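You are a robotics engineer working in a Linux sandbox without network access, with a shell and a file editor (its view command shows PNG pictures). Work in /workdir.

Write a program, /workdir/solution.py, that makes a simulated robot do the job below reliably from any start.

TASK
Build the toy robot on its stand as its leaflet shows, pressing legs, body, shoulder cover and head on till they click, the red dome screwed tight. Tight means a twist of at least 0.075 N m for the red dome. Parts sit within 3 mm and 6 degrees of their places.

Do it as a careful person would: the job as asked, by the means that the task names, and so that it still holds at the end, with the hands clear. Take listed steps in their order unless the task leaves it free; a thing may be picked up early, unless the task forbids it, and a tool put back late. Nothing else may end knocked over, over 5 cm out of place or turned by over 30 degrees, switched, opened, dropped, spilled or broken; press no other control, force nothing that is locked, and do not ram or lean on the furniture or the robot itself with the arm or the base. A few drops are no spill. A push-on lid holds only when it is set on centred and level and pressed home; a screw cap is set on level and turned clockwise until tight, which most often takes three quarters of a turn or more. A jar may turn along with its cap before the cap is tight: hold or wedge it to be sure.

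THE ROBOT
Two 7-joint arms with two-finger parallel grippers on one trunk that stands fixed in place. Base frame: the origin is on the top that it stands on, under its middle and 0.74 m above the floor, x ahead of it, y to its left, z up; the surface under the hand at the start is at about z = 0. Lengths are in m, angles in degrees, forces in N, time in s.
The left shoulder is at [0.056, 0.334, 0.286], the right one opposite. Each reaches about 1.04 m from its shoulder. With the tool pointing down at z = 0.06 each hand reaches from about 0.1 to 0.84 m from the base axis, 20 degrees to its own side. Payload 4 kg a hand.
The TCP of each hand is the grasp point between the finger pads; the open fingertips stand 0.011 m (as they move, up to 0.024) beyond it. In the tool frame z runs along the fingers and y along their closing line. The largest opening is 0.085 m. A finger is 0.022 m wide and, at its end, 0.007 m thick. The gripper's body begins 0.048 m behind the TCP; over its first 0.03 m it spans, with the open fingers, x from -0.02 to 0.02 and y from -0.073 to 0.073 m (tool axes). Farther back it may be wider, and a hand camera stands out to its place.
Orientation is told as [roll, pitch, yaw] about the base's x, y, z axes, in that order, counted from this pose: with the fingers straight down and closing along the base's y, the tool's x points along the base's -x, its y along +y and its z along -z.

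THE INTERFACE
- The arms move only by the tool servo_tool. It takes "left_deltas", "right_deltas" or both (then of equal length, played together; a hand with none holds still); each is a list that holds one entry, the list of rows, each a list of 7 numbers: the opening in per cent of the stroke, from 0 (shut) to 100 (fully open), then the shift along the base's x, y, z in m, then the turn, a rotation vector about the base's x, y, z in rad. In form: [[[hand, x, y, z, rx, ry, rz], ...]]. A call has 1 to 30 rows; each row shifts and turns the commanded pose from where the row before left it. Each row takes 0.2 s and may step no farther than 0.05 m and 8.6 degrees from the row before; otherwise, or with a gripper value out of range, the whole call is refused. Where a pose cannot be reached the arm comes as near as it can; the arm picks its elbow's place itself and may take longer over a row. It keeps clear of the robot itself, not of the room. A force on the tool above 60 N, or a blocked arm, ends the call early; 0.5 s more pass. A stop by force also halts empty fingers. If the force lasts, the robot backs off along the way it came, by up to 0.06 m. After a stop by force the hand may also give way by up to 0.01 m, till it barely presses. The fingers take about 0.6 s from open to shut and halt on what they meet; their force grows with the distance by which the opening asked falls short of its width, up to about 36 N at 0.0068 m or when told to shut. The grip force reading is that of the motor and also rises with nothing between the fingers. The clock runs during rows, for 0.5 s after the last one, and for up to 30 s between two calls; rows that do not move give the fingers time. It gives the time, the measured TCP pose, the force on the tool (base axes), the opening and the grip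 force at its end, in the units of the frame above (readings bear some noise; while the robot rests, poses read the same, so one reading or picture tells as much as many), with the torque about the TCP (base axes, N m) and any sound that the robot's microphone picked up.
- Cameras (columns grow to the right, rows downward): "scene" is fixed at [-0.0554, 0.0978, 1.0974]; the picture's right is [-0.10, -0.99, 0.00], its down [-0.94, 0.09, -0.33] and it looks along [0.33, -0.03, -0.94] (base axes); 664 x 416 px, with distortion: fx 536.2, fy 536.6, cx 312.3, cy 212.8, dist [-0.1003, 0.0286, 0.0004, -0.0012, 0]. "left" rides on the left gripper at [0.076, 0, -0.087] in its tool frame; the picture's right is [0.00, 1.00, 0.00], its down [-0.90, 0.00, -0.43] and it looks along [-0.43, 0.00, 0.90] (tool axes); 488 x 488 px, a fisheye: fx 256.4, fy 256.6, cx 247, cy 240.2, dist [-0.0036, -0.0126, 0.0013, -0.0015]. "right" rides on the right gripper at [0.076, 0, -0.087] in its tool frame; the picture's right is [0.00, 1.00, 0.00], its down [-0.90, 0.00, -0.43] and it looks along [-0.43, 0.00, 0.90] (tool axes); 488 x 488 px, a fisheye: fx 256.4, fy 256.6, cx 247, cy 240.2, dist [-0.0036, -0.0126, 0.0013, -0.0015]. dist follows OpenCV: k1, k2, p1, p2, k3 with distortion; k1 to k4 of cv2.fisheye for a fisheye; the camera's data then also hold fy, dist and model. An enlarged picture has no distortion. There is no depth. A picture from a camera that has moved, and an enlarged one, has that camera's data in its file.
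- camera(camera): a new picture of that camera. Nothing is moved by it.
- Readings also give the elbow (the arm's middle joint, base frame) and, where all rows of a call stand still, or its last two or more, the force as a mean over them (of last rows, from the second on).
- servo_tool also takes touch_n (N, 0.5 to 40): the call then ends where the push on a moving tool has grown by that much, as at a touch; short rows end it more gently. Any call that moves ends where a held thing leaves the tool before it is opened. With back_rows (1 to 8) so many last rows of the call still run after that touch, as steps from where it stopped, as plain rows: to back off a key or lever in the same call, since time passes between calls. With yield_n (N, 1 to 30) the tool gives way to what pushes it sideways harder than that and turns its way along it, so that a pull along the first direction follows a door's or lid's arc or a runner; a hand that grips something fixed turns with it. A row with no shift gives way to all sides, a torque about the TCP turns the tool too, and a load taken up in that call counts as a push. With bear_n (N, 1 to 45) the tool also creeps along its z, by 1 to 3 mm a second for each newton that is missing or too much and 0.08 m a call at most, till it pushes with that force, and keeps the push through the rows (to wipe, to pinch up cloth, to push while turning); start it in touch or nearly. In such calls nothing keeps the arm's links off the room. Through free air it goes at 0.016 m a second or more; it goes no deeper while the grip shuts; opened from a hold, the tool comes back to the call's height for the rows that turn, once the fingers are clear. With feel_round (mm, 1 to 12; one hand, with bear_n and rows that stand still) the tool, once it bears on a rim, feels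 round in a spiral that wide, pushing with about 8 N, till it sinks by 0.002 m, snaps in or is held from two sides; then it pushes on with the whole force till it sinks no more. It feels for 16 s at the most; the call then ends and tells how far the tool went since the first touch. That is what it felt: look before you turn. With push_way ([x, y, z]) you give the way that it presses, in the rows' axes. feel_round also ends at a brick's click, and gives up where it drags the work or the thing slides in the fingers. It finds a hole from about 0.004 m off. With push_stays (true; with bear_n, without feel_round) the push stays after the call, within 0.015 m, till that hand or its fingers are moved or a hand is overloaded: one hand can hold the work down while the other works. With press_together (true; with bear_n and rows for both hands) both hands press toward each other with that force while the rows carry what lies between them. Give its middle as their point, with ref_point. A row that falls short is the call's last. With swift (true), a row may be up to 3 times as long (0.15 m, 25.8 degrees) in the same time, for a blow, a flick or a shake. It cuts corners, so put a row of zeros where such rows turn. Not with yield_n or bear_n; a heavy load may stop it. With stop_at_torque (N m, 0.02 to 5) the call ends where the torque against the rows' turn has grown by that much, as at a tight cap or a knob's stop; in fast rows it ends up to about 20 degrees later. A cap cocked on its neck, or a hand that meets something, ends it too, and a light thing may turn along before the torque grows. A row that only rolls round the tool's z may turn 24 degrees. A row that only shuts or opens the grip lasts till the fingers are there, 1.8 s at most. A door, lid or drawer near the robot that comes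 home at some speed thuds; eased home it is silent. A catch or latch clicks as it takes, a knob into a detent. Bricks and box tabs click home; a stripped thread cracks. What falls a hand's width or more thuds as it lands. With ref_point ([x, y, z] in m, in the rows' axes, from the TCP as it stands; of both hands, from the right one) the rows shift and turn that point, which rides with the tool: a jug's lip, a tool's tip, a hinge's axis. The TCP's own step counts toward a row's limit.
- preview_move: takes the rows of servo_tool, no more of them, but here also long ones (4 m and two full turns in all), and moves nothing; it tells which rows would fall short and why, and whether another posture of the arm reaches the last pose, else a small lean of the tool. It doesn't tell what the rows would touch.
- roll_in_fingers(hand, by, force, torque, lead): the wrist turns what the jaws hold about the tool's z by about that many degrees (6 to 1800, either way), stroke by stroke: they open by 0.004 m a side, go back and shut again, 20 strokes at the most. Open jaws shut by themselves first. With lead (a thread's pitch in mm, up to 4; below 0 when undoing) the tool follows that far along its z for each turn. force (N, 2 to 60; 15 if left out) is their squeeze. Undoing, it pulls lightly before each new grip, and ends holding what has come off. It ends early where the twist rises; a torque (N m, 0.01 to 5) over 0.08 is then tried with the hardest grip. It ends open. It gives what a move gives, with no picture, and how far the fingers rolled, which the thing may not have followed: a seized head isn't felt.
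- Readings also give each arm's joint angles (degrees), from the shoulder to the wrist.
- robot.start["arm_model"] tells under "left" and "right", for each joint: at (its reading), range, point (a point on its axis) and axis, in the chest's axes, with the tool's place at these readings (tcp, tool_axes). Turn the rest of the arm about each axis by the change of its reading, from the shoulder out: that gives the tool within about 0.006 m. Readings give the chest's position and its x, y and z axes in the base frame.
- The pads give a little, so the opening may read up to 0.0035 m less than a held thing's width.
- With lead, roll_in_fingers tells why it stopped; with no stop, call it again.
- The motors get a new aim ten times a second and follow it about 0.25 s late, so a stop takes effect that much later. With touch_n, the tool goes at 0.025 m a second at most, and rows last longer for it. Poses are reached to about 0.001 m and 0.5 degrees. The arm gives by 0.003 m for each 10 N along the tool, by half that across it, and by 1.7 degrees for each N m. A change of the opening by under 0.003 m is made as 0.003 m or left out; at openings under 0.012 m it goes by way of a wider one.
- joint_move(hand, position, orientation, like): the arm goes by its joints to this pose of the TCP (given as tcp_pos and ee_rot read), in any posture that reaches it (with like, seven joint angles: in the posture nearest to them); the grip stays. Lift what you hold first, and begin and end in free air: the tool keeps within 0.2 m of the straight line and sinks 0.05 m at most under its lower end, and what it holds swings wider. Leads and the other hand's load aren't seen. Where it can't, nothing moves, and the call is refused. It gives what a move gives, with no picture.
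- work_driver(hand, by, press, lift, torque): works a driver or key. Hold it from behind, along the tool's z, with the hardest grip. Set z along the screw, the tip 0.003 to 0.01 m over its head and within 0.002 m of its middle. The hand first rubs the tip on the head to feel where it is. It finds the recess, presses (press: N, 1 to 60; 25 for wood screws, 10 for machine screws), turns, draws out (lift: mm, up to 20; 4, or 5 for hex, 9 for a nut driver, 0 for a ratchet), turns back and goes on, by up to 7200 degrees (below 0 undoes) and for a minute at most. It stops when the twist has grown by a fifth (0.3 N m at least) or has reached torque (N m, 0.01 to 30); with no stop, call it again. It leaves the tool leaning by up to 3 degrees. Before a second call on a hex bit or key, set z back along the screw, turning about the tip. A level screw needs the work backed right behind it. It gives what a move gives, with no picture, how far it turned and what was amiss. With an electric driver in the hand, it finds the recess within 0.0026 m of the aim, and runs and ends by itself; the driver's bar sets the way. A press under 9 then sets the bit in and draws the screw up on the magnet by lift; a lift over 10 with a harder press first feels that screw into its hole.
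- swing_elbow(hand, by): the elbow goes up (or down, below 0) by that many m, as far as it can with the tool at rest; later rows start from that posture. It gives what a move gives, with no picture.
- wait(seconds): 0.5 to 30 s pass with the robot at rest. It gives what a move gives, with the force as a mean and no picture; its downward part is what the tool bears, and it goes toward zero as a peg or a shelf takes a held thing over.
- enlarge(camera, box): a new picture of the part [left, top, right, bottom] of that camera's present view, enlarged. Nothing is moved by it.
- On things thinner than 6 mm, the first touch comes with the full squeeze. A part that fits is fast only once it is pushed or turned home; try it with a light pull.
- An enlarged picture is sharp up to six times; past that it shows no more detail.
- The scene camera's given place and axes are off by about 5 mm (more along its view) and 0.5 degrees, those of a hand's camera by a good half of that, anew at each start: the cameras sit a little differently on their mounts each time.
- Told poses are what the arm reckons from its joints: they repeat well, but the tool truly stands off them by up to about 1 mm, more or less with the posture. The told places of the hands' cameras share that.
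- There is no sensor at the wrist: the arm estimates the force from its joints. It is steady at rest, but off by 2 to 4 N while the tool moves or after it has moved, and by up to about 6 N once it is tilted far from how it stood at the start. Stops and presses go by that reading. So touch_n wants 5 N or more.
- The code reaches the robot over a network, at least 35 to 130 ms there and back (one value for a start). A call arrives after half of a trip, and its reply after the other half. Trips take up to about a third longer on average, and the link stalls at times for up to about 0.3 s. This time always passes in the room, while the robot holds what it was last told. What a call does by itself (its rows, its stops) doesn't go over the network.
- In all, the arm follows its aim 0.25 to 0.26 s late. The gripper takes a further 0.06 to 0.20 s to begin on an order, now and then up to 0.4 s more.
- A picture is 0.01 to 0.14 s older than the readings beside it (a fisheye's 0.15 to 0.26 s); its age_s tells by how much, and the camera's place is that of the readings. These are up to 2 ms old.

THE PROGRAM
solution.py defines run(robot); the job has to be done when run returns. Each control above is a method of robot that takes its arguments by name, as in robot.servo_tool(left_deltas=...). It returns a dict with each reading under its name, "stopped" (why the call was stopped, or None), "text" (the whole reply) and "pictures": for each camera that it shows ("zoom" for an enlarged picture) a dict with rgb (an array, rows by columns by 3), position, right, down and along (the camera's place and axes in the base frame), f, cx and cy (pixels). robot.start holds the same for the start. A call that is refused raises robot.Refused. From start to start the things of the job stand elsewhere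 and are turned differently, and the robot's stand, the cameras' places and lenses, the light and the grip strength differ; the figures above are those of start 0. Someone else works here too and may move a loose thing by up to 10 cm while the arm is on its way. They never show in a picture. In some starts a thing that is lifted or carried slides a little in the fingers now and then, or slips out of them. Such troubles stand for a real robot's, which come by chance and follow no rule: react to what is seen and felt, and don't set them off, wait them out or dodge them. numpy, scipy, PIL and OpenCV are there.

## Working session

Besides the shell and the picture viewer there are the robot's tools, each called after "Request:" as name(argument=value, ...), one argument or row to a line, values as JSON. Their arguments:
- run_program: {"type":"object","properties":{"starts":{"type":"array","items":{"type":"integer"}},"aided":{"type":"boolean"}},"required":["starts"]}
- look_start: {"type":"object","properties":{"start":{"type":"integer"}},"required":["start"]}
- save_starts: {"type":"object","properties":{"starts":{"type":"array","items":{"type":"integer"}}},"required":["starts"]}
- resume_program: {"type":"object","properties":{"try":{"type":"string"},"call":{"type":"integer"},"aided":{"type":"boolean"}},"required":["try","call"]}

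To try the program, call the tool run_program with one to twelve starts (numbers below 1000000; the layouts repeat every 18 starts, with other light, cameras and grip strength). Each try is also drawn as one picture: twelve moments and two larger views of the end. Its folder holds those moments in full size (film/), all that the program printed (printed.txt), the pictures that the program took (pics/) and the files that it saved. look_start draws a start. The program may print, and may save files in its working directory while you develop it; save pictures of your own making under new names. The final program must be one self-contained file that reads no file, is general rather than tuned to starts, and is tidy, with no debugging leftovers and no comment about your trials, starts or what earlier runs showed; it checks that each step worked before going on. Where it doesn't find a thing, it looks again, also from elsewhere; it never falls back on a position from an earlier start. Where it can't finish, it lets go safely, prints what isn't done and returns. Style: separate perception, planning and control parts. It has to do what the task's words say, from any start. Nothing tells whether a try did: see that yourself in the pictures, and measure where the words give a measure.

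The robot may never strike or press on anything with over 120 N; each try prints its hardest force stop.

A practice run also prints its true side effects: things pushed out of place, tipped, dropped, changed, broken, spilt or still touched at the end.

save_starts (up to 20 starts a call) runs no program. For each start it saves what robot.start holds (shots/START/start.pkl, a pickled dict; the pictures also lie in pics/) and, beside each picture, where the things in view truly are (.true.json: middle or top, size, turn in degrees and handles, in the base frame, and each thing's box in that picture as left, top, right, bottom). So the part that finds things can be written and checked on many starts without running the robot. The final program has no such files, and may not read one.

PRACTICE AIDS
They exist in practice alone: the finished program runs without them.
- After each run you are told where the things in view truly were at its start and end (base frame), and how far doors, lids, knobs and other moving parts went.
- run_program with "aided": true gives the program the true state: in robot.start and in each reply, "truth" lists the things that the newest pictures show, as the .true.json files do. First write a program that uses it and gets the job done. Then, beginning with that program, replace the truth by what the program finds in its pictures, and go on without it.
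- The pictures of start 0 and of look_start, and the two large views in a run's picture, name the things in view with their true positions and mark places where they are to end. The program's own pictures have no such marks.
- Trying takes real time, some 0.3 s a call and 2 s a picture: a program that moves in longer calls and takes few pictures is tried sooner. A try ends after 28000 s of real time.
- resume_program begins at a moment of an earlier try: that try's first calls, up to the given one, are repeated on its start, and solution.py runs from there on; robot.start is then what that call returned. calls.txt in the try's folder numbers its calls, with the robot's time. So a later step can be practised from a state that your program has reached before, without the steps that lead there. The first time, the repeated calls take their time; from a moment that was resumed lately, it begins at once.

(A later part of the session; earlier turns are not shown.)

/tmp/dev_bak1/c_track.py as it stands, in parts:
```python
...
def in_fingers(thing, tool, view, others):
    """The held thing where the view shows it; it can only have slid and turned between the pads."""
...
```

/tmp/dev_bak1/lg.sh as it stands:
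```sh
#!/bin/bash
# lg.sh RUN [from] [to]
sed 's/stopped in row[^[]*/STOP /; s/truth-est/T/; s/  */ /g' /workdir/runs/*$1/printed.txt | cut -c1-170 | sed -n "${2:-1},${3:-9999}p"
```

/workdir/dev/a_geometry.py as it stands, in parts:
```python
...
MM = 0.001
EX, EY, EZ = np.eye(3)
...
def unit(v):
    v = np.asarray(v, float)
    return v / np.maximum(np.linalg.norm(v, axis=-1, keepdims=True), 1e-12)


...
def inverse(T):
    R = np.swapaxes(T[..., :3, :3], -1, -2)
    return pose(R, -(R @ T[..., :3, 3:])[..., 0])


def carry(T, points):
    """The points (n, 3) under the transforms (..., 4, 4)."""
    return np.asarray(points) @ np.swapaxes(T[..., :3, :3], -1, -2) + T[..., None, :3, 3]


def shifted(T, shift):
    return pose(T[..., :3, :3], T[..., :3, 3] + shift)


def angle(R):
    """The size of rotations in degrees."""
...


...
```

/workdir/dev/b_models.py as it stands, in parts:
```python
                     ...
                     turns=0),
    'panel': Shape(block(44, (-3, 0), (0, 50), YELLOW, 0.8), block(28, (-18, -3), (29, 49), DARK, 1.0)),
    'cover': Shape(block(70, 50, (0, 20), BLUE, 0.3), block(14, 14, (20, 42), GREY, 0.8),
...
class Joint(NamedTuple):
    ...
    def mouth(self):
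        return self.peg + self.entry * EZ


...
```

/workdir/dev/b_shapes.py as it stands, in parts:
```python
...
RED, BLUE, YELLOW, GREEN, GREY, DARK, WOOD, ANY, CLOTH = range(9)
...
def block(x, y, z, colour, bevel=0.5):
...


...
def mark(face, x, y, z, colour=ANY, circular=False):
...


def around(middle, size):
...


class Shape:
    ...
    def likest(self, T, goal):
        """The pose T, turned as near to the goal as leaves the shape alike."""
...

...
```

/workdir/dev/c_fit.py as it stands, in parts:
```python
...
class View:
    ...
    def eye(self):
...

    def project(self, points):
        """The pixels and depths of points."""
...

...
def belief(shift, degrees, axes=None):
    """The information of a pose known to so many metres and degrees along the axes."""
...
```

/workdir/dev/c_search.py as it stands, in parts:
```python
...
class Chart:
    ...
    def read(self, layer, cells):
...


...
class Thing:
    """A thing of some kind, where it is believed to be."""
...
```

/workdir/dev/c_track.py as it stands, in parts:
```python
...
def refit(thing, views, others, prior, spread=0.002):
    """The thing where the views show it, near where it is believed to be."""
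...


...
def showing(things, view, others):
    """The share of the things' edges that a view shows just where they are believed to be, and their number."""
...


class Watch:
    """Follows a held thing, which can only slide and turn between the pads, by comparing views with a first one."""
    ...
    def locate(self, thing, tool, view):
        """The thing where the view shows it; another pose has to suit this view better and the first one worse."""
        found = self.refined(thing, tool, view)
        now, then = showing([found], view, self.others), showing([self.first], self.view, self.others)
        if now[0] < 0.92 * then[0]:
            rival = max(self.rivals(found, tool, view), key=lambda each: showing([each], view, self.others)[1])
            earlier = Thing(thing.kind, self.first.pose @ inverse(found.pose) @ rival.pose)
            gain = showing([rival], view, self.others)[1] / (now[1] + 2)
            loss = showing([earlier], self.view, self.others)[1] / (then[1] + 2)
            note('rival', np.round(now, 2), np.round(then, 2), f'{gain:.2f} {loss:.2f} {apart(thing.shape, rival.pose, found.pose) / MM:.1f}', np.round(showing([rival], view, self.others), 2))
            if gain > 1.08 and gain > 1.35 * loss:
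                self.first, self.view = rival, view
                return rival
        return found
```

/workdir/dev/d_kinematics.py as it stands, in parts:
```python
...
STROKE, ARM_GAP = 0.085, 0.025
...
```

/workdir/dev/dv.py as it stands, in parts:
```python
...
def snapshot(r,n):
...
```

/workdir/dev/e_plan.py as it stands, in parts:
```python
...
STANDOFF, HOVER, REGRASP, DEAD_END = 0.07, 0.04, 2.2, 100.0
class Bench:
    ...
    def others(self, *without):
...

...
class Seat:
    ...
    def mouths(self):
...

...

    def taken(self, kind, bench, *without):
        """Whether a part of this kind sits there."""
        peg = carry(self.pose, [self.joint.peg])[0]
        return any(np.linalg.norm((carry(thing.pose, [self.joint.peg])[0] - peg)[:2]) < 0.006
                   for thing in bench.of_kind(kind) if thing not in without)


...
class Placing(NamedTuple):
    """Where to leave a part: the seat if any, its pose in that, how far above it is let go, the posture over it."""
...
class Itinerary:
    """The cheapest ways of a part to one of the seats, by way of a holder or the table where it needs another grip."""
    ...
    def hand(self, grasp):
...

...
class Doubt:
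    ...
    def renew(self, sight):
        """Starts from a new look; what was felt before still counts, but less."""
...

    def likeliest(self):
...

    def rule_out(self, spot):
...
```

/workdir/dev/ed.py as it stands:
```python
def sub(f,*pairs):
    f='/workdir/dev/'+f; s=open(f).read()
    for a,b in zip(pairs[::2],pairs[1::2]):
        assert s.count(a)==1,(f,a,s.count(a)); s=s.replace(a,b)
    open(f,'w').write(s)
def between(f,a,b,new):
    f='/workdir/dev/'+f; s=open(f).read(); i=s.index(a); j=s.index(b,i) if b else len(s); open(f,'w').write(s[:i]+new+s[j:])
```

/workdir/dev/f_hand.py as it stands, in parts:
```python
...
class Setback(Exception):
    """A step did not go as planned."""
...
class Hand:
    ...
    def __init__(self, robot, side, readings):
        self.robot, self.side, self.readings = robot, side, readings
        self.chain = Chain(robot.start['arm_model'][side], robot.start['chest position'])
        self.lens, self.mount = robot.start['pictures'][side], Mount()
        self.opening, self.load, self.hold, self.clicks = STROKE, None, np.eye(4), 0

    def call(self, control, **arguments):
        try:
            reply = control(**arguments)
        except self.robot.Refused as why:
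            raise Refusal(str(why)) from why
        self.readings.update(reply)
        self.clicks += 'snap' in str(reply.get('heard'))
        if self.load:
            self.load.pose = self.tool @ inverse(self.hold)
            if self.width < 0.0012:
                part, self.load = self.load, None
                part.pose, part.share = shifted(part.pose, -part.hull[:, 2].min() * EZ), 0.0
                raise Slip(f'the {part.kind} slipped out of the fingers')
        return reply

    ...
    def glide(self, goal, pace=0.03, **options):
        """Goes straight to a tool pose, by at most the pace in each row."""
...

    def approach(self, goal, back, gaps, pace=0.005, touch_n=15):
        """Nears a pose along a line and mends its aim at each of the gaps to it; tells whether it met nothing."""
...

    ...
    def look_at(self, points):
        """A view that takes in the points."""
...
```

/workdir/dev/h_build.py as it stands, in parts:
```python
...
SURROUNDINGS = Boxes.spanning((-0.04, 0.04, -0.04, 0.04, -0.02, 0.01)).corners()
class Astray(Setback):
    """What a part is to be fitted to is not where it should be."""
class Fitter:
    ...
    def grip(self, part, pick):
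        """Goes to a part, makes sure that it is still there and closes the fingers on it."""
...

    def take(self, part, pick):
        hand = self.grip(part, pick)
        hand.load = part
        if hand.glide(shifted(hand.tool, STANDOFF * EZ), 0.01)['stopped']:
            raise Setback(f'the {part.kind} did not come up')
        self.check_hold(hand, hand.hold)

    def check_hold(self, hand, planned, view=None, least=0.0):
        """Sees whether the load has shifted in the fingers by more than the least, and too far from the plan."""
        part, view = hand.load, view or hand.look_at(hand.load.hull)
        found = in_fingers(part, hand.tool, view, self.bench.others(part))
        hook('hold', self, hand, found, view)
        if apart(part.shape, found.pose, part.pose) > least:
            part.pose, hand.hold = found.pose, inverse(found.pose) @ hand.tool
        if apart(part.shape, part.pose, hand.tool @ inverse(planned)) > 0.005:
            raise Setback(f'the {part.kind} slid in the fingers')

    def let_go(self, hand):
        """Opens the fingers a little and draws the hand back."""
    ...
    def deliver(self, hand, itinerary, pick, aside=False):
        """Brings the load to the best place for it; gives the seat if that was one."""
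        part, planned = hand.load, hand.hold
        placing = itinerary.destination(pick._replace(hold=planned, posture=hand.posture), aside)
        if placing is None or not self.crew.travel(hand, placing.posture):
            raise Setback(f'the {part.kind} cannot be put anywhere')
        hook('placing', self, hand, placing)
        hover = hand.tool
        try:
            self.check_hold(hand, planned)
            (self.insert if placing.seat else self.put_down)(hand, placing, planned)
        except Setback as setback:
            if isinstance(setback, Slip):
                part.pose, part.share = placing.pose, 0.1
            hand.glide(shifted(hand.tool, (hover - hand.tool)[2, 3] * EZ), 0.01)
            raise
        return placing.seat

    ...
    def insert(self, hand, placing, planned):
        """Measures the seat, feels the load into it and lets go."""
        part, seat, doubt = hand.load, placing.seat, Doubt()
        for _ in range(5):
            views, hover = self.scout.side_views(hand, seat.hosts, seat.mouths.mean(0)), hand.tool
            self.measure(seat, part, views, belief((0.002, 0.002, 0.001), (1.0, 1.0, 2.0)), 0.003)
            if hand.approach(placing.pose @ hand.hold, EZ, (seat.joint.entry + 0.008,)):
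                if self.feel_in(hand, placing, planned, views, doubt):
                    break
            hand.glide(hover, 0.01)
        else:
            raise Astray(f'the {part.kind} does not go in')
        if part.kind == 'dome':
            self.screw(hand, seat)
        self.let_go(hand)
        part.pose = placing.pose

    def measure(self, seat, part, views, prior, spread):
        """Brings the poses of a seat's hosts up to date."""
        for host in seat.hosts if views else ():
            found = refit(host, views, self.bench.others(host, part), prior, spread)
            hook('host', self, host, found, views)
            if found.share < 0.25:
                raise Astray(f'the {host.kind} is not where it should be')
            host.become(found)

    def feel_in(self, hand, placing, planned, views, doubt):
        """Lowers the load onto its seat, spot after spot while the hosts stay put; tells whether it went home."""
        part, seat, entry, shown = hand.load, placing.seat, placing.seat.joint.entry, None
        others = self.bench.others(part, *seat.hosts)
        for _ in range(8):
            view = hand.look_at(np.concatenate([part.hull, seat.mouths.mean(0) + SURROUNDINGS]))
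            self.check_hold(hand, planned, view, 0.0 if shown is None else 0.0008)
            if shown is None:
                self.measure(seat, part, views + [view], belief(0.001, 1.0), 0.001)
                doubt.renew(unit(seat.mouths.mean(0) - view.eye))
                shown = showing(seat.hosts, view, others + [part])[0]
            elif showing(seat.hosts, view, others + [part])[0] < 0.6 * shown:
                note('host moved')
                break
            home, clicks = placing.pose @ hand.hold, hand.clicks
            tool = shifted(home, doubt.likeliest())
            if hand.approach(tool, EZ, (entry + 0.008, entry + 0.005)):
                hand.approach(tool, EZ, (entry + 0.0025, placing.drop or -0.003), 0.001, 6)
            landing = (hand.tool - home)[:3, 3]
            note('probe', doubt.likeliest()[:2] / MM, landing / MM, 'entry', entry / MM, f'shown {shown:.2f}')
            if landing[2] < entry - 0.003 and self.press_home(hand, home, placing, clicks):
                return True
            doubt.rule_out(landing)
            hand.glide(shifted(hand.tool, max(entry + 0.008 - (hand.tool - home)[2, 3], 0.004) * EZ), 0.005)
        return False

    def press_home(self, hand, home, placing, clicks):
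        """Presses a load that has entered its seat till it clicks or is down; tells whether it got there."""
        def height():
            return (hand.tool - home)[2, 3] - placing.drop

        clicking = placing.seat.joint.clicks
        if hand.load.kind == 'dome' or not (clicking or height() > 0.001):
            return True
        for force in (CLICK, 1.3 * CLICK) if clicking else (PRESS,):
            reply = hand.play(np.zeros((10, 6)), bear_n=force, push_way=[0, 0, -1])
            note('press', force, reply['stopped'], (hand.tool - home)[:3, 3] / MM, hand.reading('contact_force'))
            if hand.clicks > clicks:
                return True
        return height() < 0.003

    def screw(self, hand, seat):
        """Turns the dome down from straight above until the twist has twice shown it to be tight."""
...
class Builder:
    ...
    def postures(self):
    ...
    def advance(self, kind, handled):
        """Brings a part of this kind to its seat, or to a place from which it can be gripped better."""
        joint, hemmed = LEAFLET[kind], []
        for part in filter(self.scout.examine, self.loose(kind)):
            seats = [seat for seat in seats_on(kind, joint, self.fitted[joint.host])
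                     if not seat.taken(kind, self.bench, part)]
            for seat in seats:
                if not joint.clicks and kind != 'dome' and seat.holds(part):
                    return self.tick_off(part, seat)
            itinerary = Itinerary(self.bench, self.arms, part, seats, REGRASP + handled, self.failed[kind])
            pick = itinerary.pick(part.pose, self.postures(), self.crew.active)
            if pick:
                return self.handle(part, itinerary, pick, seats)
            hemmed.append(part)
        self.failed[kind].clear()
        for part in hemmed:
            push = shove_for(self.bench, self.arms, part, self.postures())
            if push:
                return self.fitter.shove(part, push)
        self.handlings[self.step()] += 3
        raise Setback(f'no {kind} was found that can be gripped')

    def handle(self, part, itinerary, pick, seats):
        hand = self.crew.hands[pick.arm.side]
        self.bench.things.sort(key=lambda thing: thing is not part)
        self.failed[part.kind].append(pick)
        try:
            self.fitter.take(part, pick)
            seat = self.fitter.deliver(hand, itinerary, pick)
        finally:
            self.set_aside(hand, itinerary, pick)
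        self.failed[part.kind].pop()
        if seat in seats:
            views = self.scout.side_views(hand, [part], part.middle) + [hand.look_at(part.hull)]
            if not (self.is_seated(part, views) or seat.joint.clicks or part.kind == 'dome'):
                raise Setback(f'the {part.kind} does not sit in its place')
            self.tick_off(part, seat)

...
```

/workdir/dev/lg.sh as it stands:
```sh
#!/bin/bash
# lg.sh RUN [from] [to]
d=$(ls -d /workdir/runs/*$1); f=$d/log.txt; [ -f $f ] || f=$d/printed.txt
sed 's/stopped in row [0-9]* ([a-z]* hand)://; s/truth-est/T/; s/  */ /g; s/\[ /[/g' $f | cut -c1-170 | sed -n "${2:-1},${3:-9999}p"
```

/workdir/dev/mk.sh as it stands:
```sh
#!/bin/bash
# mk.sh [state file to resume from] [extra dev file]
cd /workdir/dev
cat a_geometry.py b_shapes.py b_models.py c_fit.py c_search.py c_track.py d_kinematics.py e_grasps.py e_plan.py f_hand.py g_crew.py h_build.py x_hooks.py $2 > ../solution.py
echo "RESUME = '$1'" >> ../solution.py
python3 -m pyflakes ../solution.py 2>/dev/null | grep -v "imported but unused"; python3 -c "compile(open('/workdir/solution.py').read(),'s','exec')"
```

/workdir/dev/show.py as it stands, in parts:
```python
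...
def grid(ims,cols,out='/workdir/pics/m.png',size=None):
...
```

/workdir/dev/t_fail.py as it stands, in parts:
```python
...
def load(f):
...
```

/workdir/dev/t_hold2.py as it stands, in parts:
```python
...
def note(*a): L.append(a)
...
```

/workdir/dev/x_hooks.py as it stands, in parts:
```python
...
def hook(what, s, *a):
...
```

```bash
cd /workdir/dev; ./lg.sh 026_start6 | grep -n "panel" | head -20; python3 dv.py 026_start6 81,82,83,84,85 5 380
```

```text
121:[674 1010s] ===== panel cpu 82
122:[682 1023s] examine panel 75 2 [0.48 -1.34 -0.72] [0.19 0.07 0.05] share 0.67 T [-1.06 0.48 0.22] tilt 92 yaw 82.0
123:[696 1053s] take panel 76 3 [0.36 0.67 0.32] [-0.46 0.07 -0.19] share 0.42 T [-1.42 -0.19 -0.11] tilt 92 yaw 82.0 left tilt 32 w 44
125:[704 1063s] hold panel 77 [7.97 2.43 8.71] [0.09 25.33 -0.13] share 0.68 T [-3.93 3.5 11.12] tilt 92 yaw 82.0
127:[708 1075s] hold panel 78 [-1.1 0.35 -0.67] [0.02 0.27 -0.07] share 0.67 T [3.1 10.58 1.68] tilt 29 yaw 0.0
128:[713 1080s] hold panel 79 [0.3 -0.29 0.19] [-0.03 -0.03 0.02] share 0.68 T [2.67 10.76 1.63] tilt 29 yaw 0.0
130:[716 1086s] ===== panel cpu 90
131:[724 1102s] examine panel 80 2 [0.58 15.87 4.62] [-174.11 -3.27 4.52] share 0.09 T [4.42 -31.08 -4.16] tilt 176 yaw 0.0
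132:[736 1122s] search panel 81 2 [6.15 -31.4 -7.26] [-2.97 177.4 7.48] share 0.66 T [-1.73 0.31 3.1 ] tilt 176 yaw 0.0
133:[744 1139s] examine panel 82 2 [-0.86 1.01 2.5 ] [0.71 -0.74 0.42] share 0.66 T [-0.87 -0.7 0.61] tilt 176 yaw 0.0
134:[755 1154s] take panel 83 3 [0.36 0.64 0.58] [-0.65 0.28 -0.4 ] share 0.62 T [-1.23 -1.34 0.03] tilt 176 yaw 0.0 left tilt 34 w 28
136:[763 1164s] hold panel 84 [-0.87 0.02 -0.77] [0.25 3.48 -0.22] share 0.55 T [-0.18 -1.53 -1.35] tilt 176 yaw 1.0
138:[767 1176s] hold panel 85 [-9.37 0. 16.03] [-0.05 17.46 0.03] share 0.56 T [-3.32 -5.83 14.7 ] tilt 93 yaw -30.0
139:[767 1176s] setback the panel slid in the fingers
141:[771 1182s] hold panel 86 [0.26 -0. 0.23] [-0.04 -0.54 0.04] share 0.56 T [-1.44 -1.52 16.45] tilt 110 yaw -60.0
142:[776 1187s] hold panel 87 [0.06 -0. 0.06] [-0.04 0.3 0.09] share 0.54 T [-1.74 -1.41 16.15] tilt 110 yaw -60.0
144:[779 1192s] ===== panel cpu 102
145:[787 1212s] examine panel 88 2 [-3.79 -1.85 -1.06] [-3.49 5.64 -1.16] share 0.25 T [-10.42 -6.42 1.06] tilt 90 yaw -61.0
146:[799 1229s] search panel 89 2 [-9.93 -5.45 1.97] [3.55 -4.88 0.1 ] share 0.48 T [-0.49 -0.97 -0.91] tilt 90 yaw -61.0
147:[807 1248s] examine panel 90 2 [0.11 -0.49 -0.82] [-0.6 -0.27 -0.1 ] share 0.53 T [-0.6 -0.48 -0.09] tilt 90 yaw -61.0
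```

View /workdir/pics/m.png

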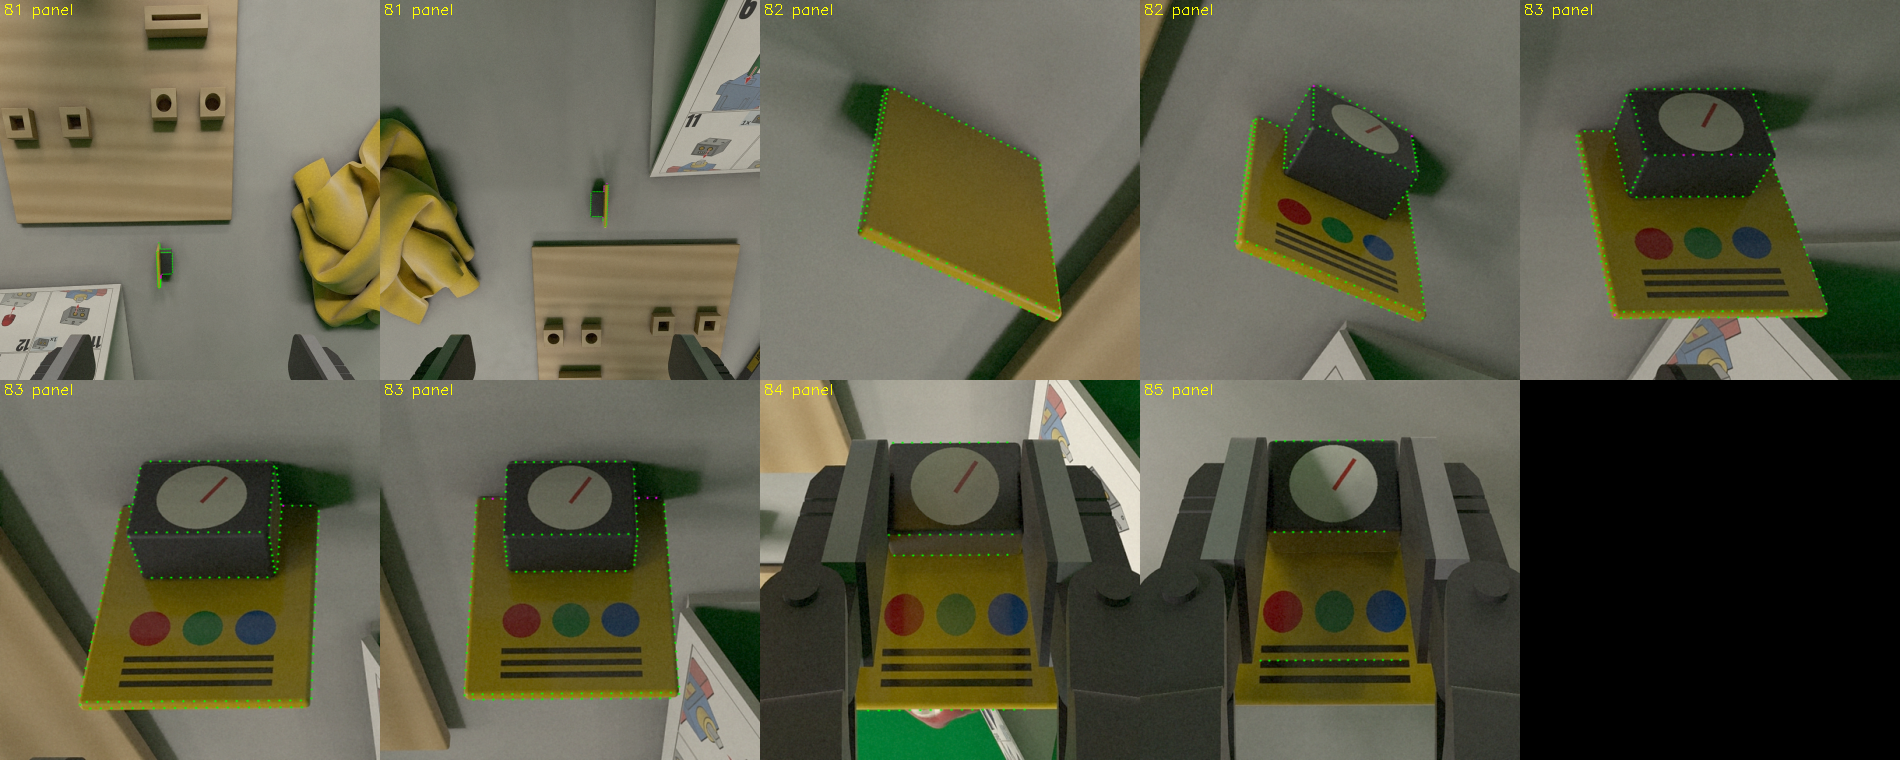

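```bash
cd /workdir/dev; sed -n 1,194p b_shapes.py | grep -n "def \|^class " ; grep -n "def mark" -A14 b_shapes.py; grep -n "class View" -A45 c_fit.py
```

```text
11:class Piece:
14:    def __init__(self, x, y, z, colour, bevel=0.0, circular=False, face=None):
20:    def edges(self, step):
52:    def patches(self, step):
70:    def moved(self, T):
77:    def extents(self):
82:def block(x, y, z, colour, bevel=0.5):
86:def post(diameter, z, colour, bevel=0.3, x=0.0, y=0.0):
90:def mark(face, x, y, z, colour=ANY, circular=False):
94:def around(middle, size):
98:class Shape:
101:    def __init__(self, *pieces, step=2.0, turns=1, reversible=False):
116:    def inside(self, points, owner):
120:    def sample_edges(self, owners):
131:    def sample_patches(self, owners):
141:    def silhouette(self, eye):
156:    def facing(self, eye):
165:    def rests(self):
180:    def likenesses(self, step=30):
185:    def likest(self, T, goal):
190:    def hides(self, points, owner, eye):
90:def mark(face, x, y, z, colour=ANY, circular=False):
91-    return Piece(x, y, z, colour, 0.0, circular, face)
92-
93-
94-def around(middle, size):
95-    return middle - size / 2, middle + size / 2
96-
97-
98-class Shape:
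99-    """What a thing looks like and what room it takes; so many turns about z leave it alike, 0 if it is round."""
100-
101-    def __init__(self, *pieces, step=2.0, turns=1, reversible=False):
102-        self.pieces, self.turns, self.reversible = pieces, turns, reversible
103-        solids = [p for p in pieces if p.face is None]
104-        self.boxes = Boxes(pose(p=[p.centre for p in solids]), [p.half for p in solids])
14:class View:
15-    """An enlarged picture of a hand camera with the hand that hides a part of it."""
16-
17-    def __init__(self, picture, mount, hand):
18-        self.rgb, self.mount, self.hand = np.ascontiguousarray(picture['rgb']), mount, hand
19-        axes = np.array([picture['right'], picture['down'], picture['along']]).T
20-        self.told = pose(Rotation.from_matrix(axes).as_matrix(), picture['position'])
21-        self.f, self.centre = picture['f'], np.array([picture['cx'], picture['cy']])
22-        self.size = np.array(self.rgb.shape[1::-1])
23-        self.sag, self.cache = np.eye(4), {}
24-
25-    @property
26-    def camera(self):
27-        return self.told @ self.mount.offset @ self.sag
28-
29-    @property
30-    def eye(self):
31-        return self.camera[:3, 3]
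32-
33-    def project(self, points):
34-        """The pixels and depths of points."""
35-        camera = self.camera
36-        local = (points - camera[:3, 3]) @ camera[:3, :3]
37-        depth = np.maximum(local[..., 2], 1e-4)
38-        return self.centre + self.f * local[..., :2] / depth[..., None], depth
39-
40-    def rays(self, pixels):
41-        local = np.concatenate([(pixels - self.centre) / self.f, np.ones(pixels.shape[:-1] + (1,))], -1)
42-        return local @ self.camera[:3, :3].T
43-
44-    def contains(self, pixels, border=2):
45-        return ((pixels > border) & (pixels < self.size - 1 - border)).all(-1)
46-
47-    def blocked(self, points, blockers):
48-        """Which points the hand or other boxes hide."""
49-        return Boxes.join([self.hand, blockers.grown(-0.6 * MM)]).hide(points, self.eye)
50-
51-    def tones(self, blur):
52-        if blur not in self.cache:
53-            self.cache[blur] = tones_of(self.rgb, blur)
54-        return self.cache[blur]
55-
56-    @functools.cached_property
57-    def chart(self):
58-        return Chart(self)
59-
```

```bash
cd /workdir/dev; sed -n 11,50p b_shapes.py; cat > /tmp/rect.py <<'E'
exec(open('/workdir/dev/dv.py').read().split("if __na"+"me__")[0])
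vs,ts,_,_=snapshot('026_start6',83); t=ts[0]; ims=[]
for v in vs:
  for y in (-3,-18):
    X,Z=np.meshgrid(np.arange(-25,25,0.1),np.arange(52,-2,-0.1))
    P=carry(t.pose,np.stack([X,0*X+y,Z],-1).reshape(-1,3)*MM); px=v.project(P)[0].reshape(*X.shape,2).astype(np.float32)
    im=cv2.remap(v.rgb,px[...,0],px[...,1],cv2.INTER_LINEAR)
    for x in range(-20,21,10): cv2.line(im,((x+25)*10,0),((x+25)*10,12),(255,255,255))
    for z in range(0,51,5): cv2.line(im,(0,(52-z)*10),(20,(52-z)*10),(255,255,255))
    ims.append(im)
grid(ims[::2]+ims[1::2],3)
E
python3 /tmp/rect.py
```

```text
class Piece:
    """A block or an upright cylinder with rounded edges, or the outline of a hole or print on a face."""

    def __init__(self, x, y, z, colour, bevel=0.0, circular=False, face=None):
        spans = np.array([v if np.ndim(v) else (-v / 2, v / 2) for v in (x, y, z)], float) * MM
        self.centre, self.half = spans.mean(1), np.abs(spans[:, 1] - spans[:, 0]) / 2
        self.colour, self.bevel, self.circular = colour, bevel * MM, circular
        self.face = None if face is None else np.array(face, float)

    def edges(self, step):
        """Rows of: place, tangent, the two normals, the rounding's radius and whether a crease shows."""
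        c, h, rows = self.centre, self.half, []
        normal = 2 if self.face is None else int(np.argmax(np.abs(self.face)))
        eye, r = np.eye(3), self.bevel
        if self.circular:
            u, v = (normal + 1) % 3, (normal + 2) % 3
            for a in np.linspace(0, 2 * np.pi, max(int(2 * np.pi * h[u] / step), 12), endpoint=False):
                out, along = np.cos(a) * eye[u] + np.sin(a) * eye[v], np.cos(a) * eye[v] - np.sin(a) * eye[u]
                if self.face is not None:
                    rows.append((c + out * h[u], along, self.face, -out, 0.0, True))
                    continue
                for s, bevel in ((1, r), (-1, min(r, 0.5 * MM))):
                    rows.append((c + out * (h[0] - bevel) + s * EZ * (h[2] - bevel), along, s * EZ, out, bevel,
                                 bevel < 2 * MM))
        for axis in range(3):
            u, v = (axis + 1) % 3, (axis + 2) % 3
            length = h[axis] - max(r, 0.3 * MM)
            count = max(int(round(2 * length / step)), 1)
            places = c + ((np.arange(count) + 0.5) * 2 / count - 1)[:, None] * length * eye[axis]
            for su, sv in itertools.product((-1, 1), repeat=2):
                a, b = su * eye[u], sv * eye[v]
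                if self.face is not None:
                    if not self.circular and axis != normal and (a + b) @ self.face > 0:
                        out = a + b - self.face
                        rows += [(p + out * h, eye[axis], self.face, -out, 0.0, True) for p in places]
                elif not self.circular:
                    rows += [(p + a * (h[u] - r) + b * (h[v] - r), eye[axis], a, b, r, True) for p in places]
                elif axis == 2 and length > 0:
                    rows += [(p, EZ, a, b, h[0], False) for p in places]
        return rows
```

View /workdir/pics/m.png

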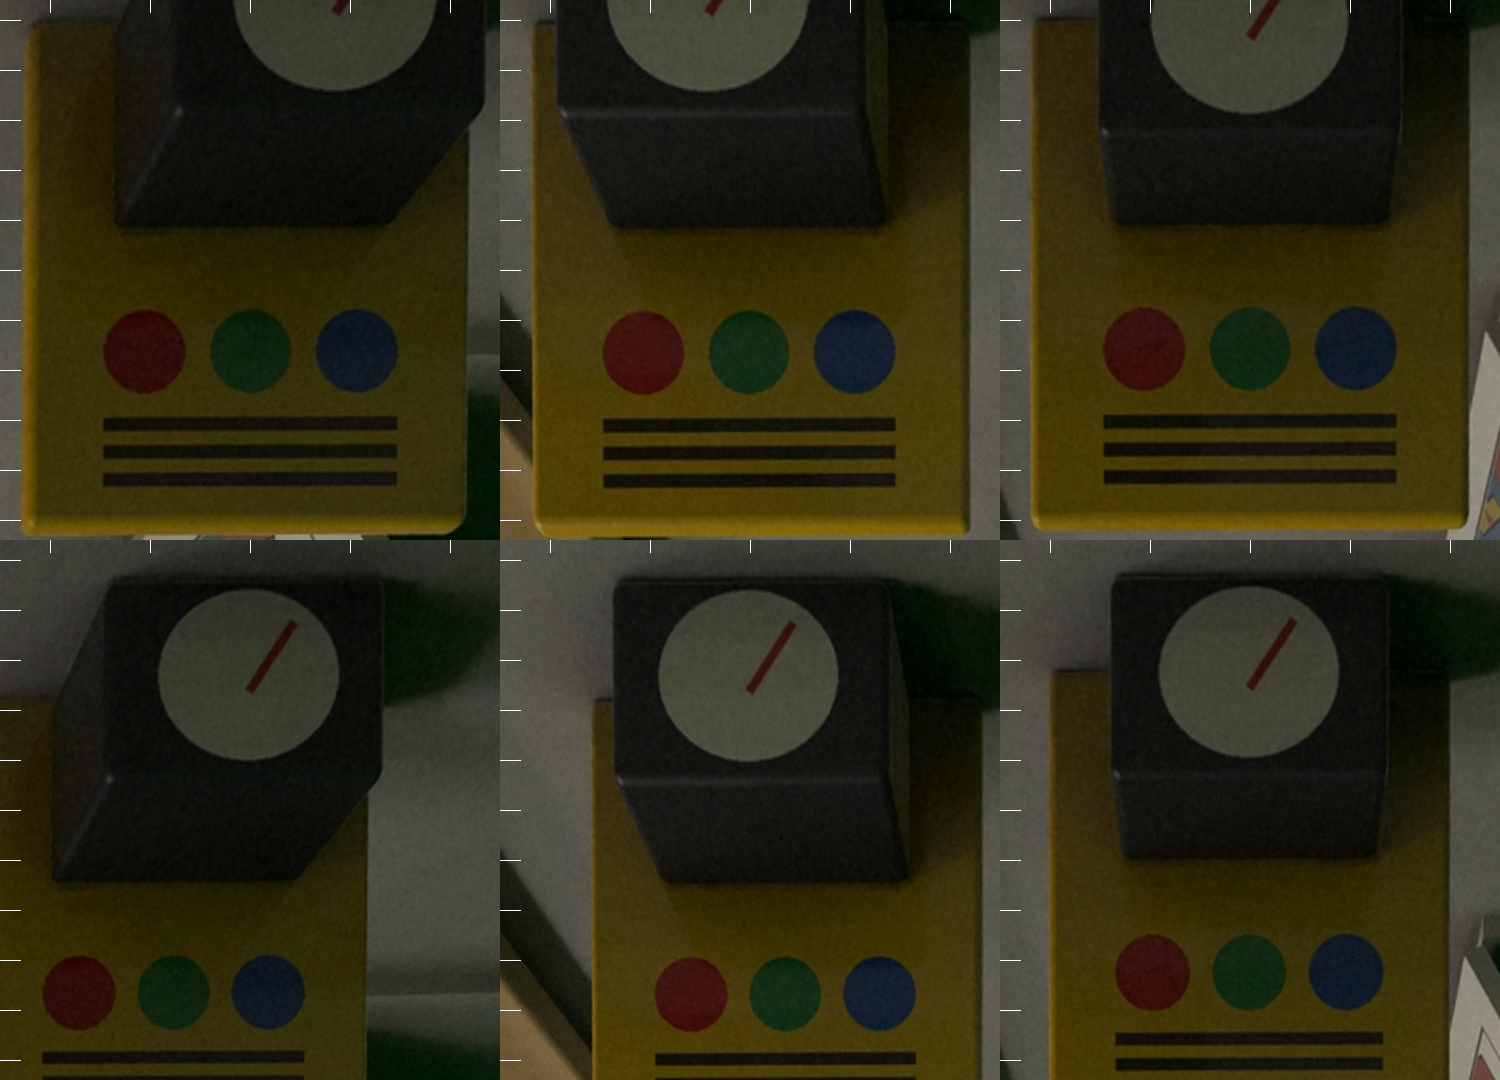

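```bash
cd /workdir/dev; python3 - <<'E'
exec(open('ed.py').read())
sub('b_models.py', """block(28, (-18, -3), (29, 49), DARK, 1.0)),""", """block(28, (-18, -3), (29, 49), DARK, 1.0),
                   *[mark(-EY, around(x, 8.2), (-3, -3), around(17, 8.2), ANY, True) for x in (-10.6, 0, 10.6)],
                   mark(-EY, 17.6, (-18, -18), around(38.7, 17.6), ANY, True)),""")
E
cat devfit.py | head -12; time python3 t_hold2.py 026_start6 028_start32 026_start2 2>&1 | grep -v " leg \| foot "; cat t_detect.py
```

```text
import sys,pickle,time,json
sys.path.insert(0,'/workdir/dev')
for f in ('a_geometry','b_shapes','b_models','c_fit','c_search','c_track','d_kinematics','e_grasps','e_plan'): exec(compile(open(f'/workdir/dev/{f}.py').read(),f'/workdir/dev/{f}.py','exec'))
from show import *
np.set_printoptions(precision=2,suppress=True,linewidth=170)
NONE=Boxes.spanning()
def mkview(d,mounts): return View(d,mounts[d['side']],Boxes.join([finger_boxes(d['width']),Boxes(PALM.frames[:2],PALM.halves[:2])]).grown(0.001).at(d['tool']))
def draw(view,items,blockers=NONE,scale=1):
    im=gam(view.rgb); im=cv2.resize(im,None,fx=scale,fy=scale,interpolation=cv2.INTER_CUBIC)
    for shape,T in items:
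        o=Outline(shape,T,view,blockers)
        if not len(o): continue
start6 85 panel [ 0.65 87.88] [  0.74 101.23] 1.07 0.93 3.5 [ 0.7  96.06]  [-0.  1. -2.] [-0.  1. -2.]
start6 101 cover [ 0.64 89.36] [  0.74 102.63] 1.15 0.92 1.9 [  0.75 105.01]  [ 0.  2. -1.] [-0.  1. -2.]
start6 103 cover [ 0.66 93.05] [  0.74 102.63] 1.09 0.96 1.6 [  0.74 103.2 ]  [ 0.  0. -2.] [-0.  0. -2.]
026_start6 3 5.945244312286377
028_start32 2 2.374448299407959
start2 124 hip [  0.69 100.14] [  0.76 111.26] 1.02 0.97 1.3 [  0.72 104.08]  [-0. -0. -1.] [-0. -0. -2.]
start2 267 arm [ 0.57 63.04] [ 0.62 55.34] 1.03 1.04 1.8 [ 0.57 67.08]  [ 0. -1. -0.] [ 1. -1. -0.]
start2 412 antenna [ 0.56 31.91] [ 0.66 41.82] 1.16 0.93 6.9 [ 0.6  39.46]  [-0. -2. -1.] [ 0. -1. -2.]
026_start2 9 7.561799764633179
import os; os.environ['OMP_NUM_THREADS']=os.environ['OPENBLAS_NUM_THREADS']='1'
exec(open('/workdir/dev/devfit.py').read()); cv2.setNumThreads(1)
NAME={'stand':'robot stand','foot':'robot foot','hip':'robot hip block','battery':'green battery','panel':'robot chest panel','arm':'robot arm','collar':'robot collar','antenna':'robot antenna','leg':'robot leg','body':'robot body','cover':'robot shoulder cover','head':'robot head','dome':'red dome'}
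def check(th,truth):
    ts=[t for t in truth if t['name']==NAME.get(th.kind) or th.kind=='dome' and 'dome' in t['name']]
    if not ts: return f'{th.kind[:3]}:{th.share*100:.0f}'
    t=min(ts,key=lambda t:np.linalg.norm(th.middle-t['centre'])); d=np.linalg.norm(th.middle-t['centre'])*1000; dt=slant(th.pose[:3,2])-t['tilt']
    dy=(heading(th.pose[:3,0])-t['yaw']+180)%360-180; n=th.shape.turns
    dy=0 if not n or (th.kind=='leg' and t['tilt']>45) else (dy+180/n)%(360/n)-180/n
    if t['tilt']>45 and th.pose[2,0]**2>.5: dy=0
    if th.kind=='arm': dy=(dy+360)%360-180
    if th.kind=='collar' and abs(dt)>6: dt=180-dt-2*t['tilt']
    bad=d>5 or abs(dt)>6 or abs(dy)>6
    return f"{th.kind[:3]}:{th.share*100:.0f}"+(f"!!(d{d:.0f} t{dt:.0f} y{dy:.0f})" if bad else '')
def calibrated(st):
    vs,truth,m=survey(st); things,offs,sags=pickle.load(open(f'/tmp/cal{st}.pkl','rb'))
    for k in m: m[k].offset=offs[k]; m[k].doubt=0.0005
    for v,s in zip(vs,sags): v.sag=s
    return vs,truth,m,[Thing(*x) for x in things]
if __name__=='__main__':
  for st in map(int,sys.argv[1:]):
    vs,truth,m,things=calibrated(st); rnd=np.random.default_rng(1); t0=time.time(); msg=[]
    y=[x.middle[1] for x in things]; lo,hi=(0.02,min(y)-.24),(0.53,max(y)+.24)
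    for kind,n in COUNTS.items():
        f=seek(kind,vs,lo,hi,things,rnd,n); things+=f
        msg+=[check(x,truth) for x in f]+[f'{kind[:3]}:MISS!!']*(n-len(f))
    print(st,f'{time.time()-t0:.0f}s',' '.join(msg),flush=True)
    pickle.dump([(x.kind,x.pose,x.share) for x in things],open(f'/tmp/det{st}.pkl','wb'))
real	0m16.307s
user	0m15.600s
sys	0m0.695s
```

```bash
cd /workdir/dev; grep -h STOPPED ../runs/02[6-9]*/log.txt | sed 's/^\[[^]]*\] //; s/[0-9.]\+/N/g' | sort | uniq -c | sort -rn | cut -c1-220; sed -n 176,194p b_shapes.py; grep -n "def apart" -A10 *.py; grep -h SOUND ../runs/02[6-9]*/log.txt | sed 's/^\[[^]]*\] //; s/[0-9.]\+/N/g' | sort | uniq -c
```

```text
      6 STOPPED the twist at the wrist rose to the torque asked for N
      2 STOPPED stopped in row N (left hand): the held thing left the tool; the commanded pose is now the measured one N
      2 STOPPED stopped (left hand): the held thing left the tool; the commanded pose is now the measured one N
            if margin > 0.05 * height and not twin and all(T[2, :3] @ R[2] < 0.99 for T, _ in found):
                found.append((pose(R, height * EZ - R @ weight), np.degrees(np.arctan(margin / height))))
        return found

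    def likenesses(self, step=30):
        """The turns that leave it alike."""
        turns = pose(turn(EZ, np.arange(0, 360, 360 / self.turns if self.turns else step)))
        return np.concatenate([turns, turns @ pose(turn(EX, 180.0), 2 * self.middle)]) if self.reversible else turns

    def likest(self, T, goal):
        """The pose T, turned as near to the goal as leaves the shape alike."""
        options = T @ self.likenesses(1)
        return options[angle(inverse(goal) @ options).argmin()]

    def hides(self, points, owner, eye):
        """Which of its own surface points the shape hides from an eye, all in its own frame."""
        hit = crossed((points @ SLABS.T)[:, None] - self.slab_middles, ((eye - points) @ SLABS.T)[:, None],
                      self.slab_halves)
        return (hit & (np.arange(hit.shape[1]) != owner[:, None])).any(1)
c_search.py:177:def apart(shape, T, others):
c_search.py-178-    """How far the shape at the pose T is from lying as at each of the other poses (m)."""
c_search.py-179-    probes = np.array([shape.low, shape.high, (shape.low[0], shape.high[1], shape.high[2])])
c_search.py-180-    if not shape.turns:
c_search.py-181-        probes = probes * EZ
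c_search.py-182-    mine = carry(T @ shape.likenesses(360), probes)
c_search.py-183-    return np.linalg.norm(carry(others, probes)[..., None, :, :] - mine, axis=-1).max(-1).min(-1)
c_search.py-184-
c_search.py-185-
c_search.py-186-def distinct(shape, T, count, gap, crowd):
c_search.py-187-    """The first poses that differ by the gap, with at most a crowd of them on one spot."""
     27 SOUND snap
      2 SOUND thud
      1 SOUND thud, thud
```

```bash
cd /workdir/dev; python3 - <<'E'
exec(open('ed.py').read())
sub('f_hand.py', "if self.width < 0.0012:", "if self.width < 0.0012 or 'left the tool' in str(reply.get('stopped')):",
 "self.opening, self.load, self.hold, self.clicks = STROKE, None, np.eye(4), 0", "self.opening, self.load, self.hold, self.watch, self.clicks = STROKE, None, np.eye(4), None, 0")
sub('c_track.py', """, np.round(showing([rival], view, self.others), 2))""", ")")
sub('e_plan.py', """    def taken(self, kind""", """    def has_caught(self, part):
        \"\"\"Whether the part has gone some way in, about as it should.\"\"\"
        offset = carry(part.pose, [self.joint.peg])[0] - self.mouths.mean(0)
        turned = angle(inverse(self.pose) @ part.shape.likest(part.pose, self.pose))
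        return np.linalg.norm(offset[:2]) < 0.004 and -self.joint.entry - 0.003 < offset[2] < -0.001 and turned < 15

    def taken(self, kind""")
sub('h_build.py', """        hand.load = part
        if hand.glide(shifted(hand.tool, STANDOFF * EZ), 0.01)['stopped']:
            raise Setback(f'the {part.kind} did not come up')
        self.check_hold(hand, hand.hold)
""", """        hand.load = part
        view = hand.look_at(part.hull)
        hand.watch = Watch(part, hand.tool, view, self.bench.others(part))
        hook('hold', self, hand, hand.watch.first, view)
        hand.hold = inverse(hand.watch.first.pose) @ hand.tool
        if hand.glide(shifted(hand.tool, STANDOFF * EZ), 0.01)['stopped']:
            raise Setback(f'the {part.kind} did not come up')
""", "found = in_fingers(part, hand.tool, view, self.bench.others(part))", "found = hand.watch.locate(part, hand.tool, view)")
E
grep -n "def angle" -A4 a_geometry.py; grep -n "def belief" -A12 *.py; grep -n "def edges_found" -A22 c_search.py; grep -n "def evidence" -A22 c_search.py
```

```text
66:def angle(R):
67-    """The size of rotations in degrees."""
68-    return np.degrees(np.arccos(np.clip((np.trace(R[..., :3, :3], axis1=-2, axis2=-1) - 1) / 2, -1, 1)))
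69-
70-
c_fit.py:178:def belief(shift, degrees, axes=None):
c_fit.py-179-    """The information of a pose known to so many metres and degrees along the axes."""
c_fit.py-180-    axes = np.eye(3) if axes is None else axes
c_fit.py-181-    information = np.zeros((6, 6))
c_fit.py-182-    information[:3, :3] = axes / np.square(np.ones(3) * shift) @ axes.T
c_fit.py-183-    information[3:, 3:] = axes / np.square(np.radians(np.ones(3) * degrees)) @ axes.T
c_fit.py-184-    return information
c_fit.py-185-
c_fit.py-186-
c_fit.py-187-def fit(shape, T, views, blockers, spread=0.003, prior=None):
c_fit.py-188-    """Draws the pose T onto the edges in the views; gives the pose and the information that they hold on it."""
c_fit.py-189-    start, prior = T, belief(0.01, 15.0) if prior is None else prior
c_fit.py-190-    information = np.zeros((6, 6))
208:def edges_found(shape, T, view, blockers):
209-    """How many of the shape's edge points the view shows where they should be, and how many it should show."""
210-    outline = Outline(shape, T, view, blockers)
211-    return (outline.match(view.mount.doubt)[1] @ outline.weight, outline.weight.sum()) if len(outline) > 3 else (0, 0)
212-
213-
214-def evidence(shape, T, views, blockers):
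215-    """The share of the expected edges and colours that the views show, and the sum of what speaks for the pose."""
216-    edges, coloured, faces = np.zeros(2), 0.0, 0.0
217-    for view in views:
218-        counts, (index, square) = edges_found(shape, T, view, blockers), shape.facing(carry(inverse(T), [view.eye])[0])
219-        edges += counts
220-        if counts[1] and len(index):
221-            points = carry(T, shape.patches['place'][index])
222-            cells, shown = cells_of(view, points)
223-            square = square * (shown & ~view.blocked(points, blockers))
224-            coloured += view.chart.read(BEARINGS + shape.patches['colour'][index], cells) @ square
225-            faces += square.sum()
226-    share = edges[0] / (edges[1] + 8) * (0.25 + 0.75 * (coloured + 0.5) / (faces + 0.5))
227-    return share, (edges[0] - 0.3 * edges[1] - 2.0 * (faces - coloured)) * shape.step
228-
229-
230-class Thing:
214:def evidence(shape, T, views, blockers):
215-    """The share of the expected edges and colours that the views show, and the sum of what speaks for the pose."""
216-    edges, coloured, faces = np.zeros(2), 0.0, 0.0
217-    for view in views:
218-        counts, (index, square) = edges_found(shape, T, view, blockers), shape.facing(carry(inverse(T), [view.eye])[0])
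219-        edges += counts
220-        if counts[1] and len(index):
221-            points = carry(T, shape.patches['place'][index])
222-            cells, shown = cells_of(view, points)
223-            square = square * (shown & ~view.blocked(points, blockers))
224-            coloured += view.chart.read(BEARINGS + shape.patches['colour'][index], cells) @ square
225-            faces += square.sum()
226-    share = edges[0] / (edges[1] + 8) * (0.25 + 0.75 * (coloured + 0.5) / (faces + 0.5))
227-    return share, (edges[0] - 0.3 * edges[1] - 2.0 * (faces - coloured)) * shape.step
228-
229-
230-class Thing:
231-    """A thing of some kind, where it is believed to be."""
232-
233-    def __init__(self, kind, T, share=1.0):
234-        self.kind, self.shape, self.pose, self.share = kind, SHAPES[kind], T, share
235-
236-    @property
```

```bash
cd /workdir/dev; python3 - <<'E'
exec(open('ed.py').read())
between('h_build.py', "    def take(self, part, pick):", "    def check_hold(", '''    def take(self, part, pick):
        """Grips a part and notes how it looks in the fingers."""
        hand = self.grip(part, pick)
        hand.load = part
        view = hand.look_at(part.hull)
        hand.watch = Watch(part, hand.tool, view, self.bench.others(part))
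        hook('hold', self, hand, hand.watch.first, view)
        part.pose, hand.hold = hand.watch.first.pose, inverse(hand.watch.first.pose) @ hand.tool

    def lift(self, hand):
        if hand.glide(shifted(hand.tool, STANDOFF * EZ), 0.01)['stopped']:
            raise Setback(f'the {hand.load.kind} did not come up')

''')
sub('h_build.py', "hand.glide(shifted(hand.tool, (hover - hand.tool)[2, 3] * EZ), 0.01)", "hand.glide(shifted(hand.tool, max((hover - hand.tool)[2, 3], 0.0) * EZ), 0.01)")
between('h_build.py', """        if part.kind == 'dome':
            self.screw(hand, seat)""", "    def measure(", '''        self.leave(hand, placing)

    def leave(self, hand, placing):
        """Lets go of a load that is on its seat; the dome is screwed down first."""
        part = hand.load
        if part.kind == 'dome':
            self.screw(hand, placing.seat)
        self.let_go(hand)
        part.pose = placing.pose

    def push_on(self, hand, seat):
        """Sets a load straight that has gone some way into its seat; tells whether it then went home."""
        part = hand.load
        placing = Placing(seat, inverse(seat.pose) @ part.shape.likest(seat.pose, part.pose), 0.0)
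        home, clicks = placing.pose @ hand.hold, hand.clicks
        hand.glide(shifted(home, (seat.offset(part)[2] + seat.joint.entry) * EZ), 0.002)
        if self.press_home(hand, home, placing, clicks):
            self.leave(hand, placing)
            return True
        self.back_off(hand, seat)
        return False

''')
between('h_build.py', "    def feel_in(", "    def press_home(", '''    def look_in(self, hand, seat):
        """A view of the load and of its seat."""
        return hand.look_at(np.concatenate([hand.load.hull, seat.mouths.mean(0) + SURROUNDINGS]))

    def feel_in(self, hand, placing, planned, views, doubt):
        """Lowers the load onto its seat, spot after spot while the hosts stay put; tells whether it went home."""
        part, seat, entry = hand.load, placing.seat, placing.seat.joint.entry
        view, others = self.look_in(hand, seat), self.bench.others(*seat.hosts)
        self.check_hold(hand, planned, view)
        self.measure(seat, part, views + [view], belief(0.001, 1.0), 0.001)
        doubt.renew(unit(seat.mouths.mean(0) - view.eye))
        shown = showing(seat.hosts, view, others)[0]
        for _ in range(8):
            home, clicks = placing.pose @ hand.hold, hand.clicks
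            tool = shifted(home, doubt.likeliest())
            if hand.approach(tool, EZ, (entry + 0.008, entry + 0.005)):
                hand.approach(tool, EZ, (entry + 0.0025, placing.drop or -0.003), 0.001, 6)
            landing = (hand.tool - home)[:3, 3]
            note('probe', doubt.likeliest()[:2] / MM, landing / MM, 'entry', entry / MM, f'shown {shown:.2f}')
            if landing[2] < entry - 0.003 and self.press_home(hand, home, placing, clicks):
                return True
            doubt.rule_out(landing)
            view = self.back_off(hand, seat)
            stayed = showing(seat.hosts, view, others)[0] > 0.6 * shown
            hand.glide(shifted(hand.tool, max(entry + 0.008 - (hand.tool - home)[2, 3], 0.0) * EZ), 0.005)
            if not stayed:
                note('host moved')
                break
            self.check_hold(hand, planned, least=0.0008)
        return False

    def back_off(self, hand, seat):
        """Raises the load a little and gives a view of its seat; if the hosts come along, it leaves the load there."""
        part, low, others = hand.load, hand.tool, self.bench.others(*seat.hosts)
        hand.glide(shifted(low, 0.003 * EZ))
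        view, tool = self.look_in(hand, seat), hand.tool
        hosts = [refit(host, [view], others, belief(0.003, 2.0), 0.003) for host in seat.hosts]
        hand.glide(shifted(tool, 0.0035 * EZ))
        view = self.look_in(hand, seat)
        risen = [Thing(host.kind, hand.tool @ inverse(tool) @ host.pose) for host in hosts]
        note('backed off', showing(risen, view, others)[1], showing(hosts, view, others)[1])
        if showing(risen, view, others)[1] > 1.1 * showing(hosts, view, others)[1] + 3:
            hand.glide(low)
            self.let_go(hand)
            raise Astray(f'the {part.kind} is stuck')
        return view

''')
sub('h_build.py', '''            itinerary = Itinerary(self.bench, self.arms, part, seats, REGRASP + handled, self.failed[kind])
            pick = itinerary.pick(part.pose, self.postures(), self.crew.active)
            if pick:
                return self.handle(part, itinerary, pick, seats)
''', '''            caught = [seat for seat in seats if seat.has_caught(part)]
            itinerary = Itinerary(self.bench, self.arms, part, caught or seats,
                                  DEAD_END if caught else REGRASP + handled, self.failed[kind])
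            pick = itinerary.pick(part.pose, self.postures(), self.crew.active)
            if pick:
                return self.handle(part, itinerary, pick, seats)
''', '''            self.fitter.take(part, pick)
            seat = self.fitter.deliver(hand, itinerary, pick)
''', '''            self.fitter.take(part, pick)
            seat = pick.placing.seat
            if not (seat in seats and seat.has_caught(part) and self.fitter.push_on(hand, seat)):
                self.fitter.lift(hand)
                seat = self.fitter.deliver(hand, itinerary, pick)
''')
between('e_plan.py', "    def has_caught(", "    def taken(", '''    def offset(self, part):
        """Where the part's peg is, from the mouth."""
        return carry(part.shape.likest(part.pose, self.pose), [self.joint.peg])[0] - self.mouths.mean(0)

    def has_caught(self, part):
        """Whether the part has gone some way into a tight seat, about as it should."""
        x, y, z = self.offset(part)
        return (not self.joint.drop and np.hypot(x, y) < 0.004 and -self.joint.entry - 0.003 < z < -0.001
                and angle(inverse(self.pose) @ part.shape.likest(part.pose, self.pose)) < 15)

''')
E
./mk.sh
```

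```text
(no output)
```

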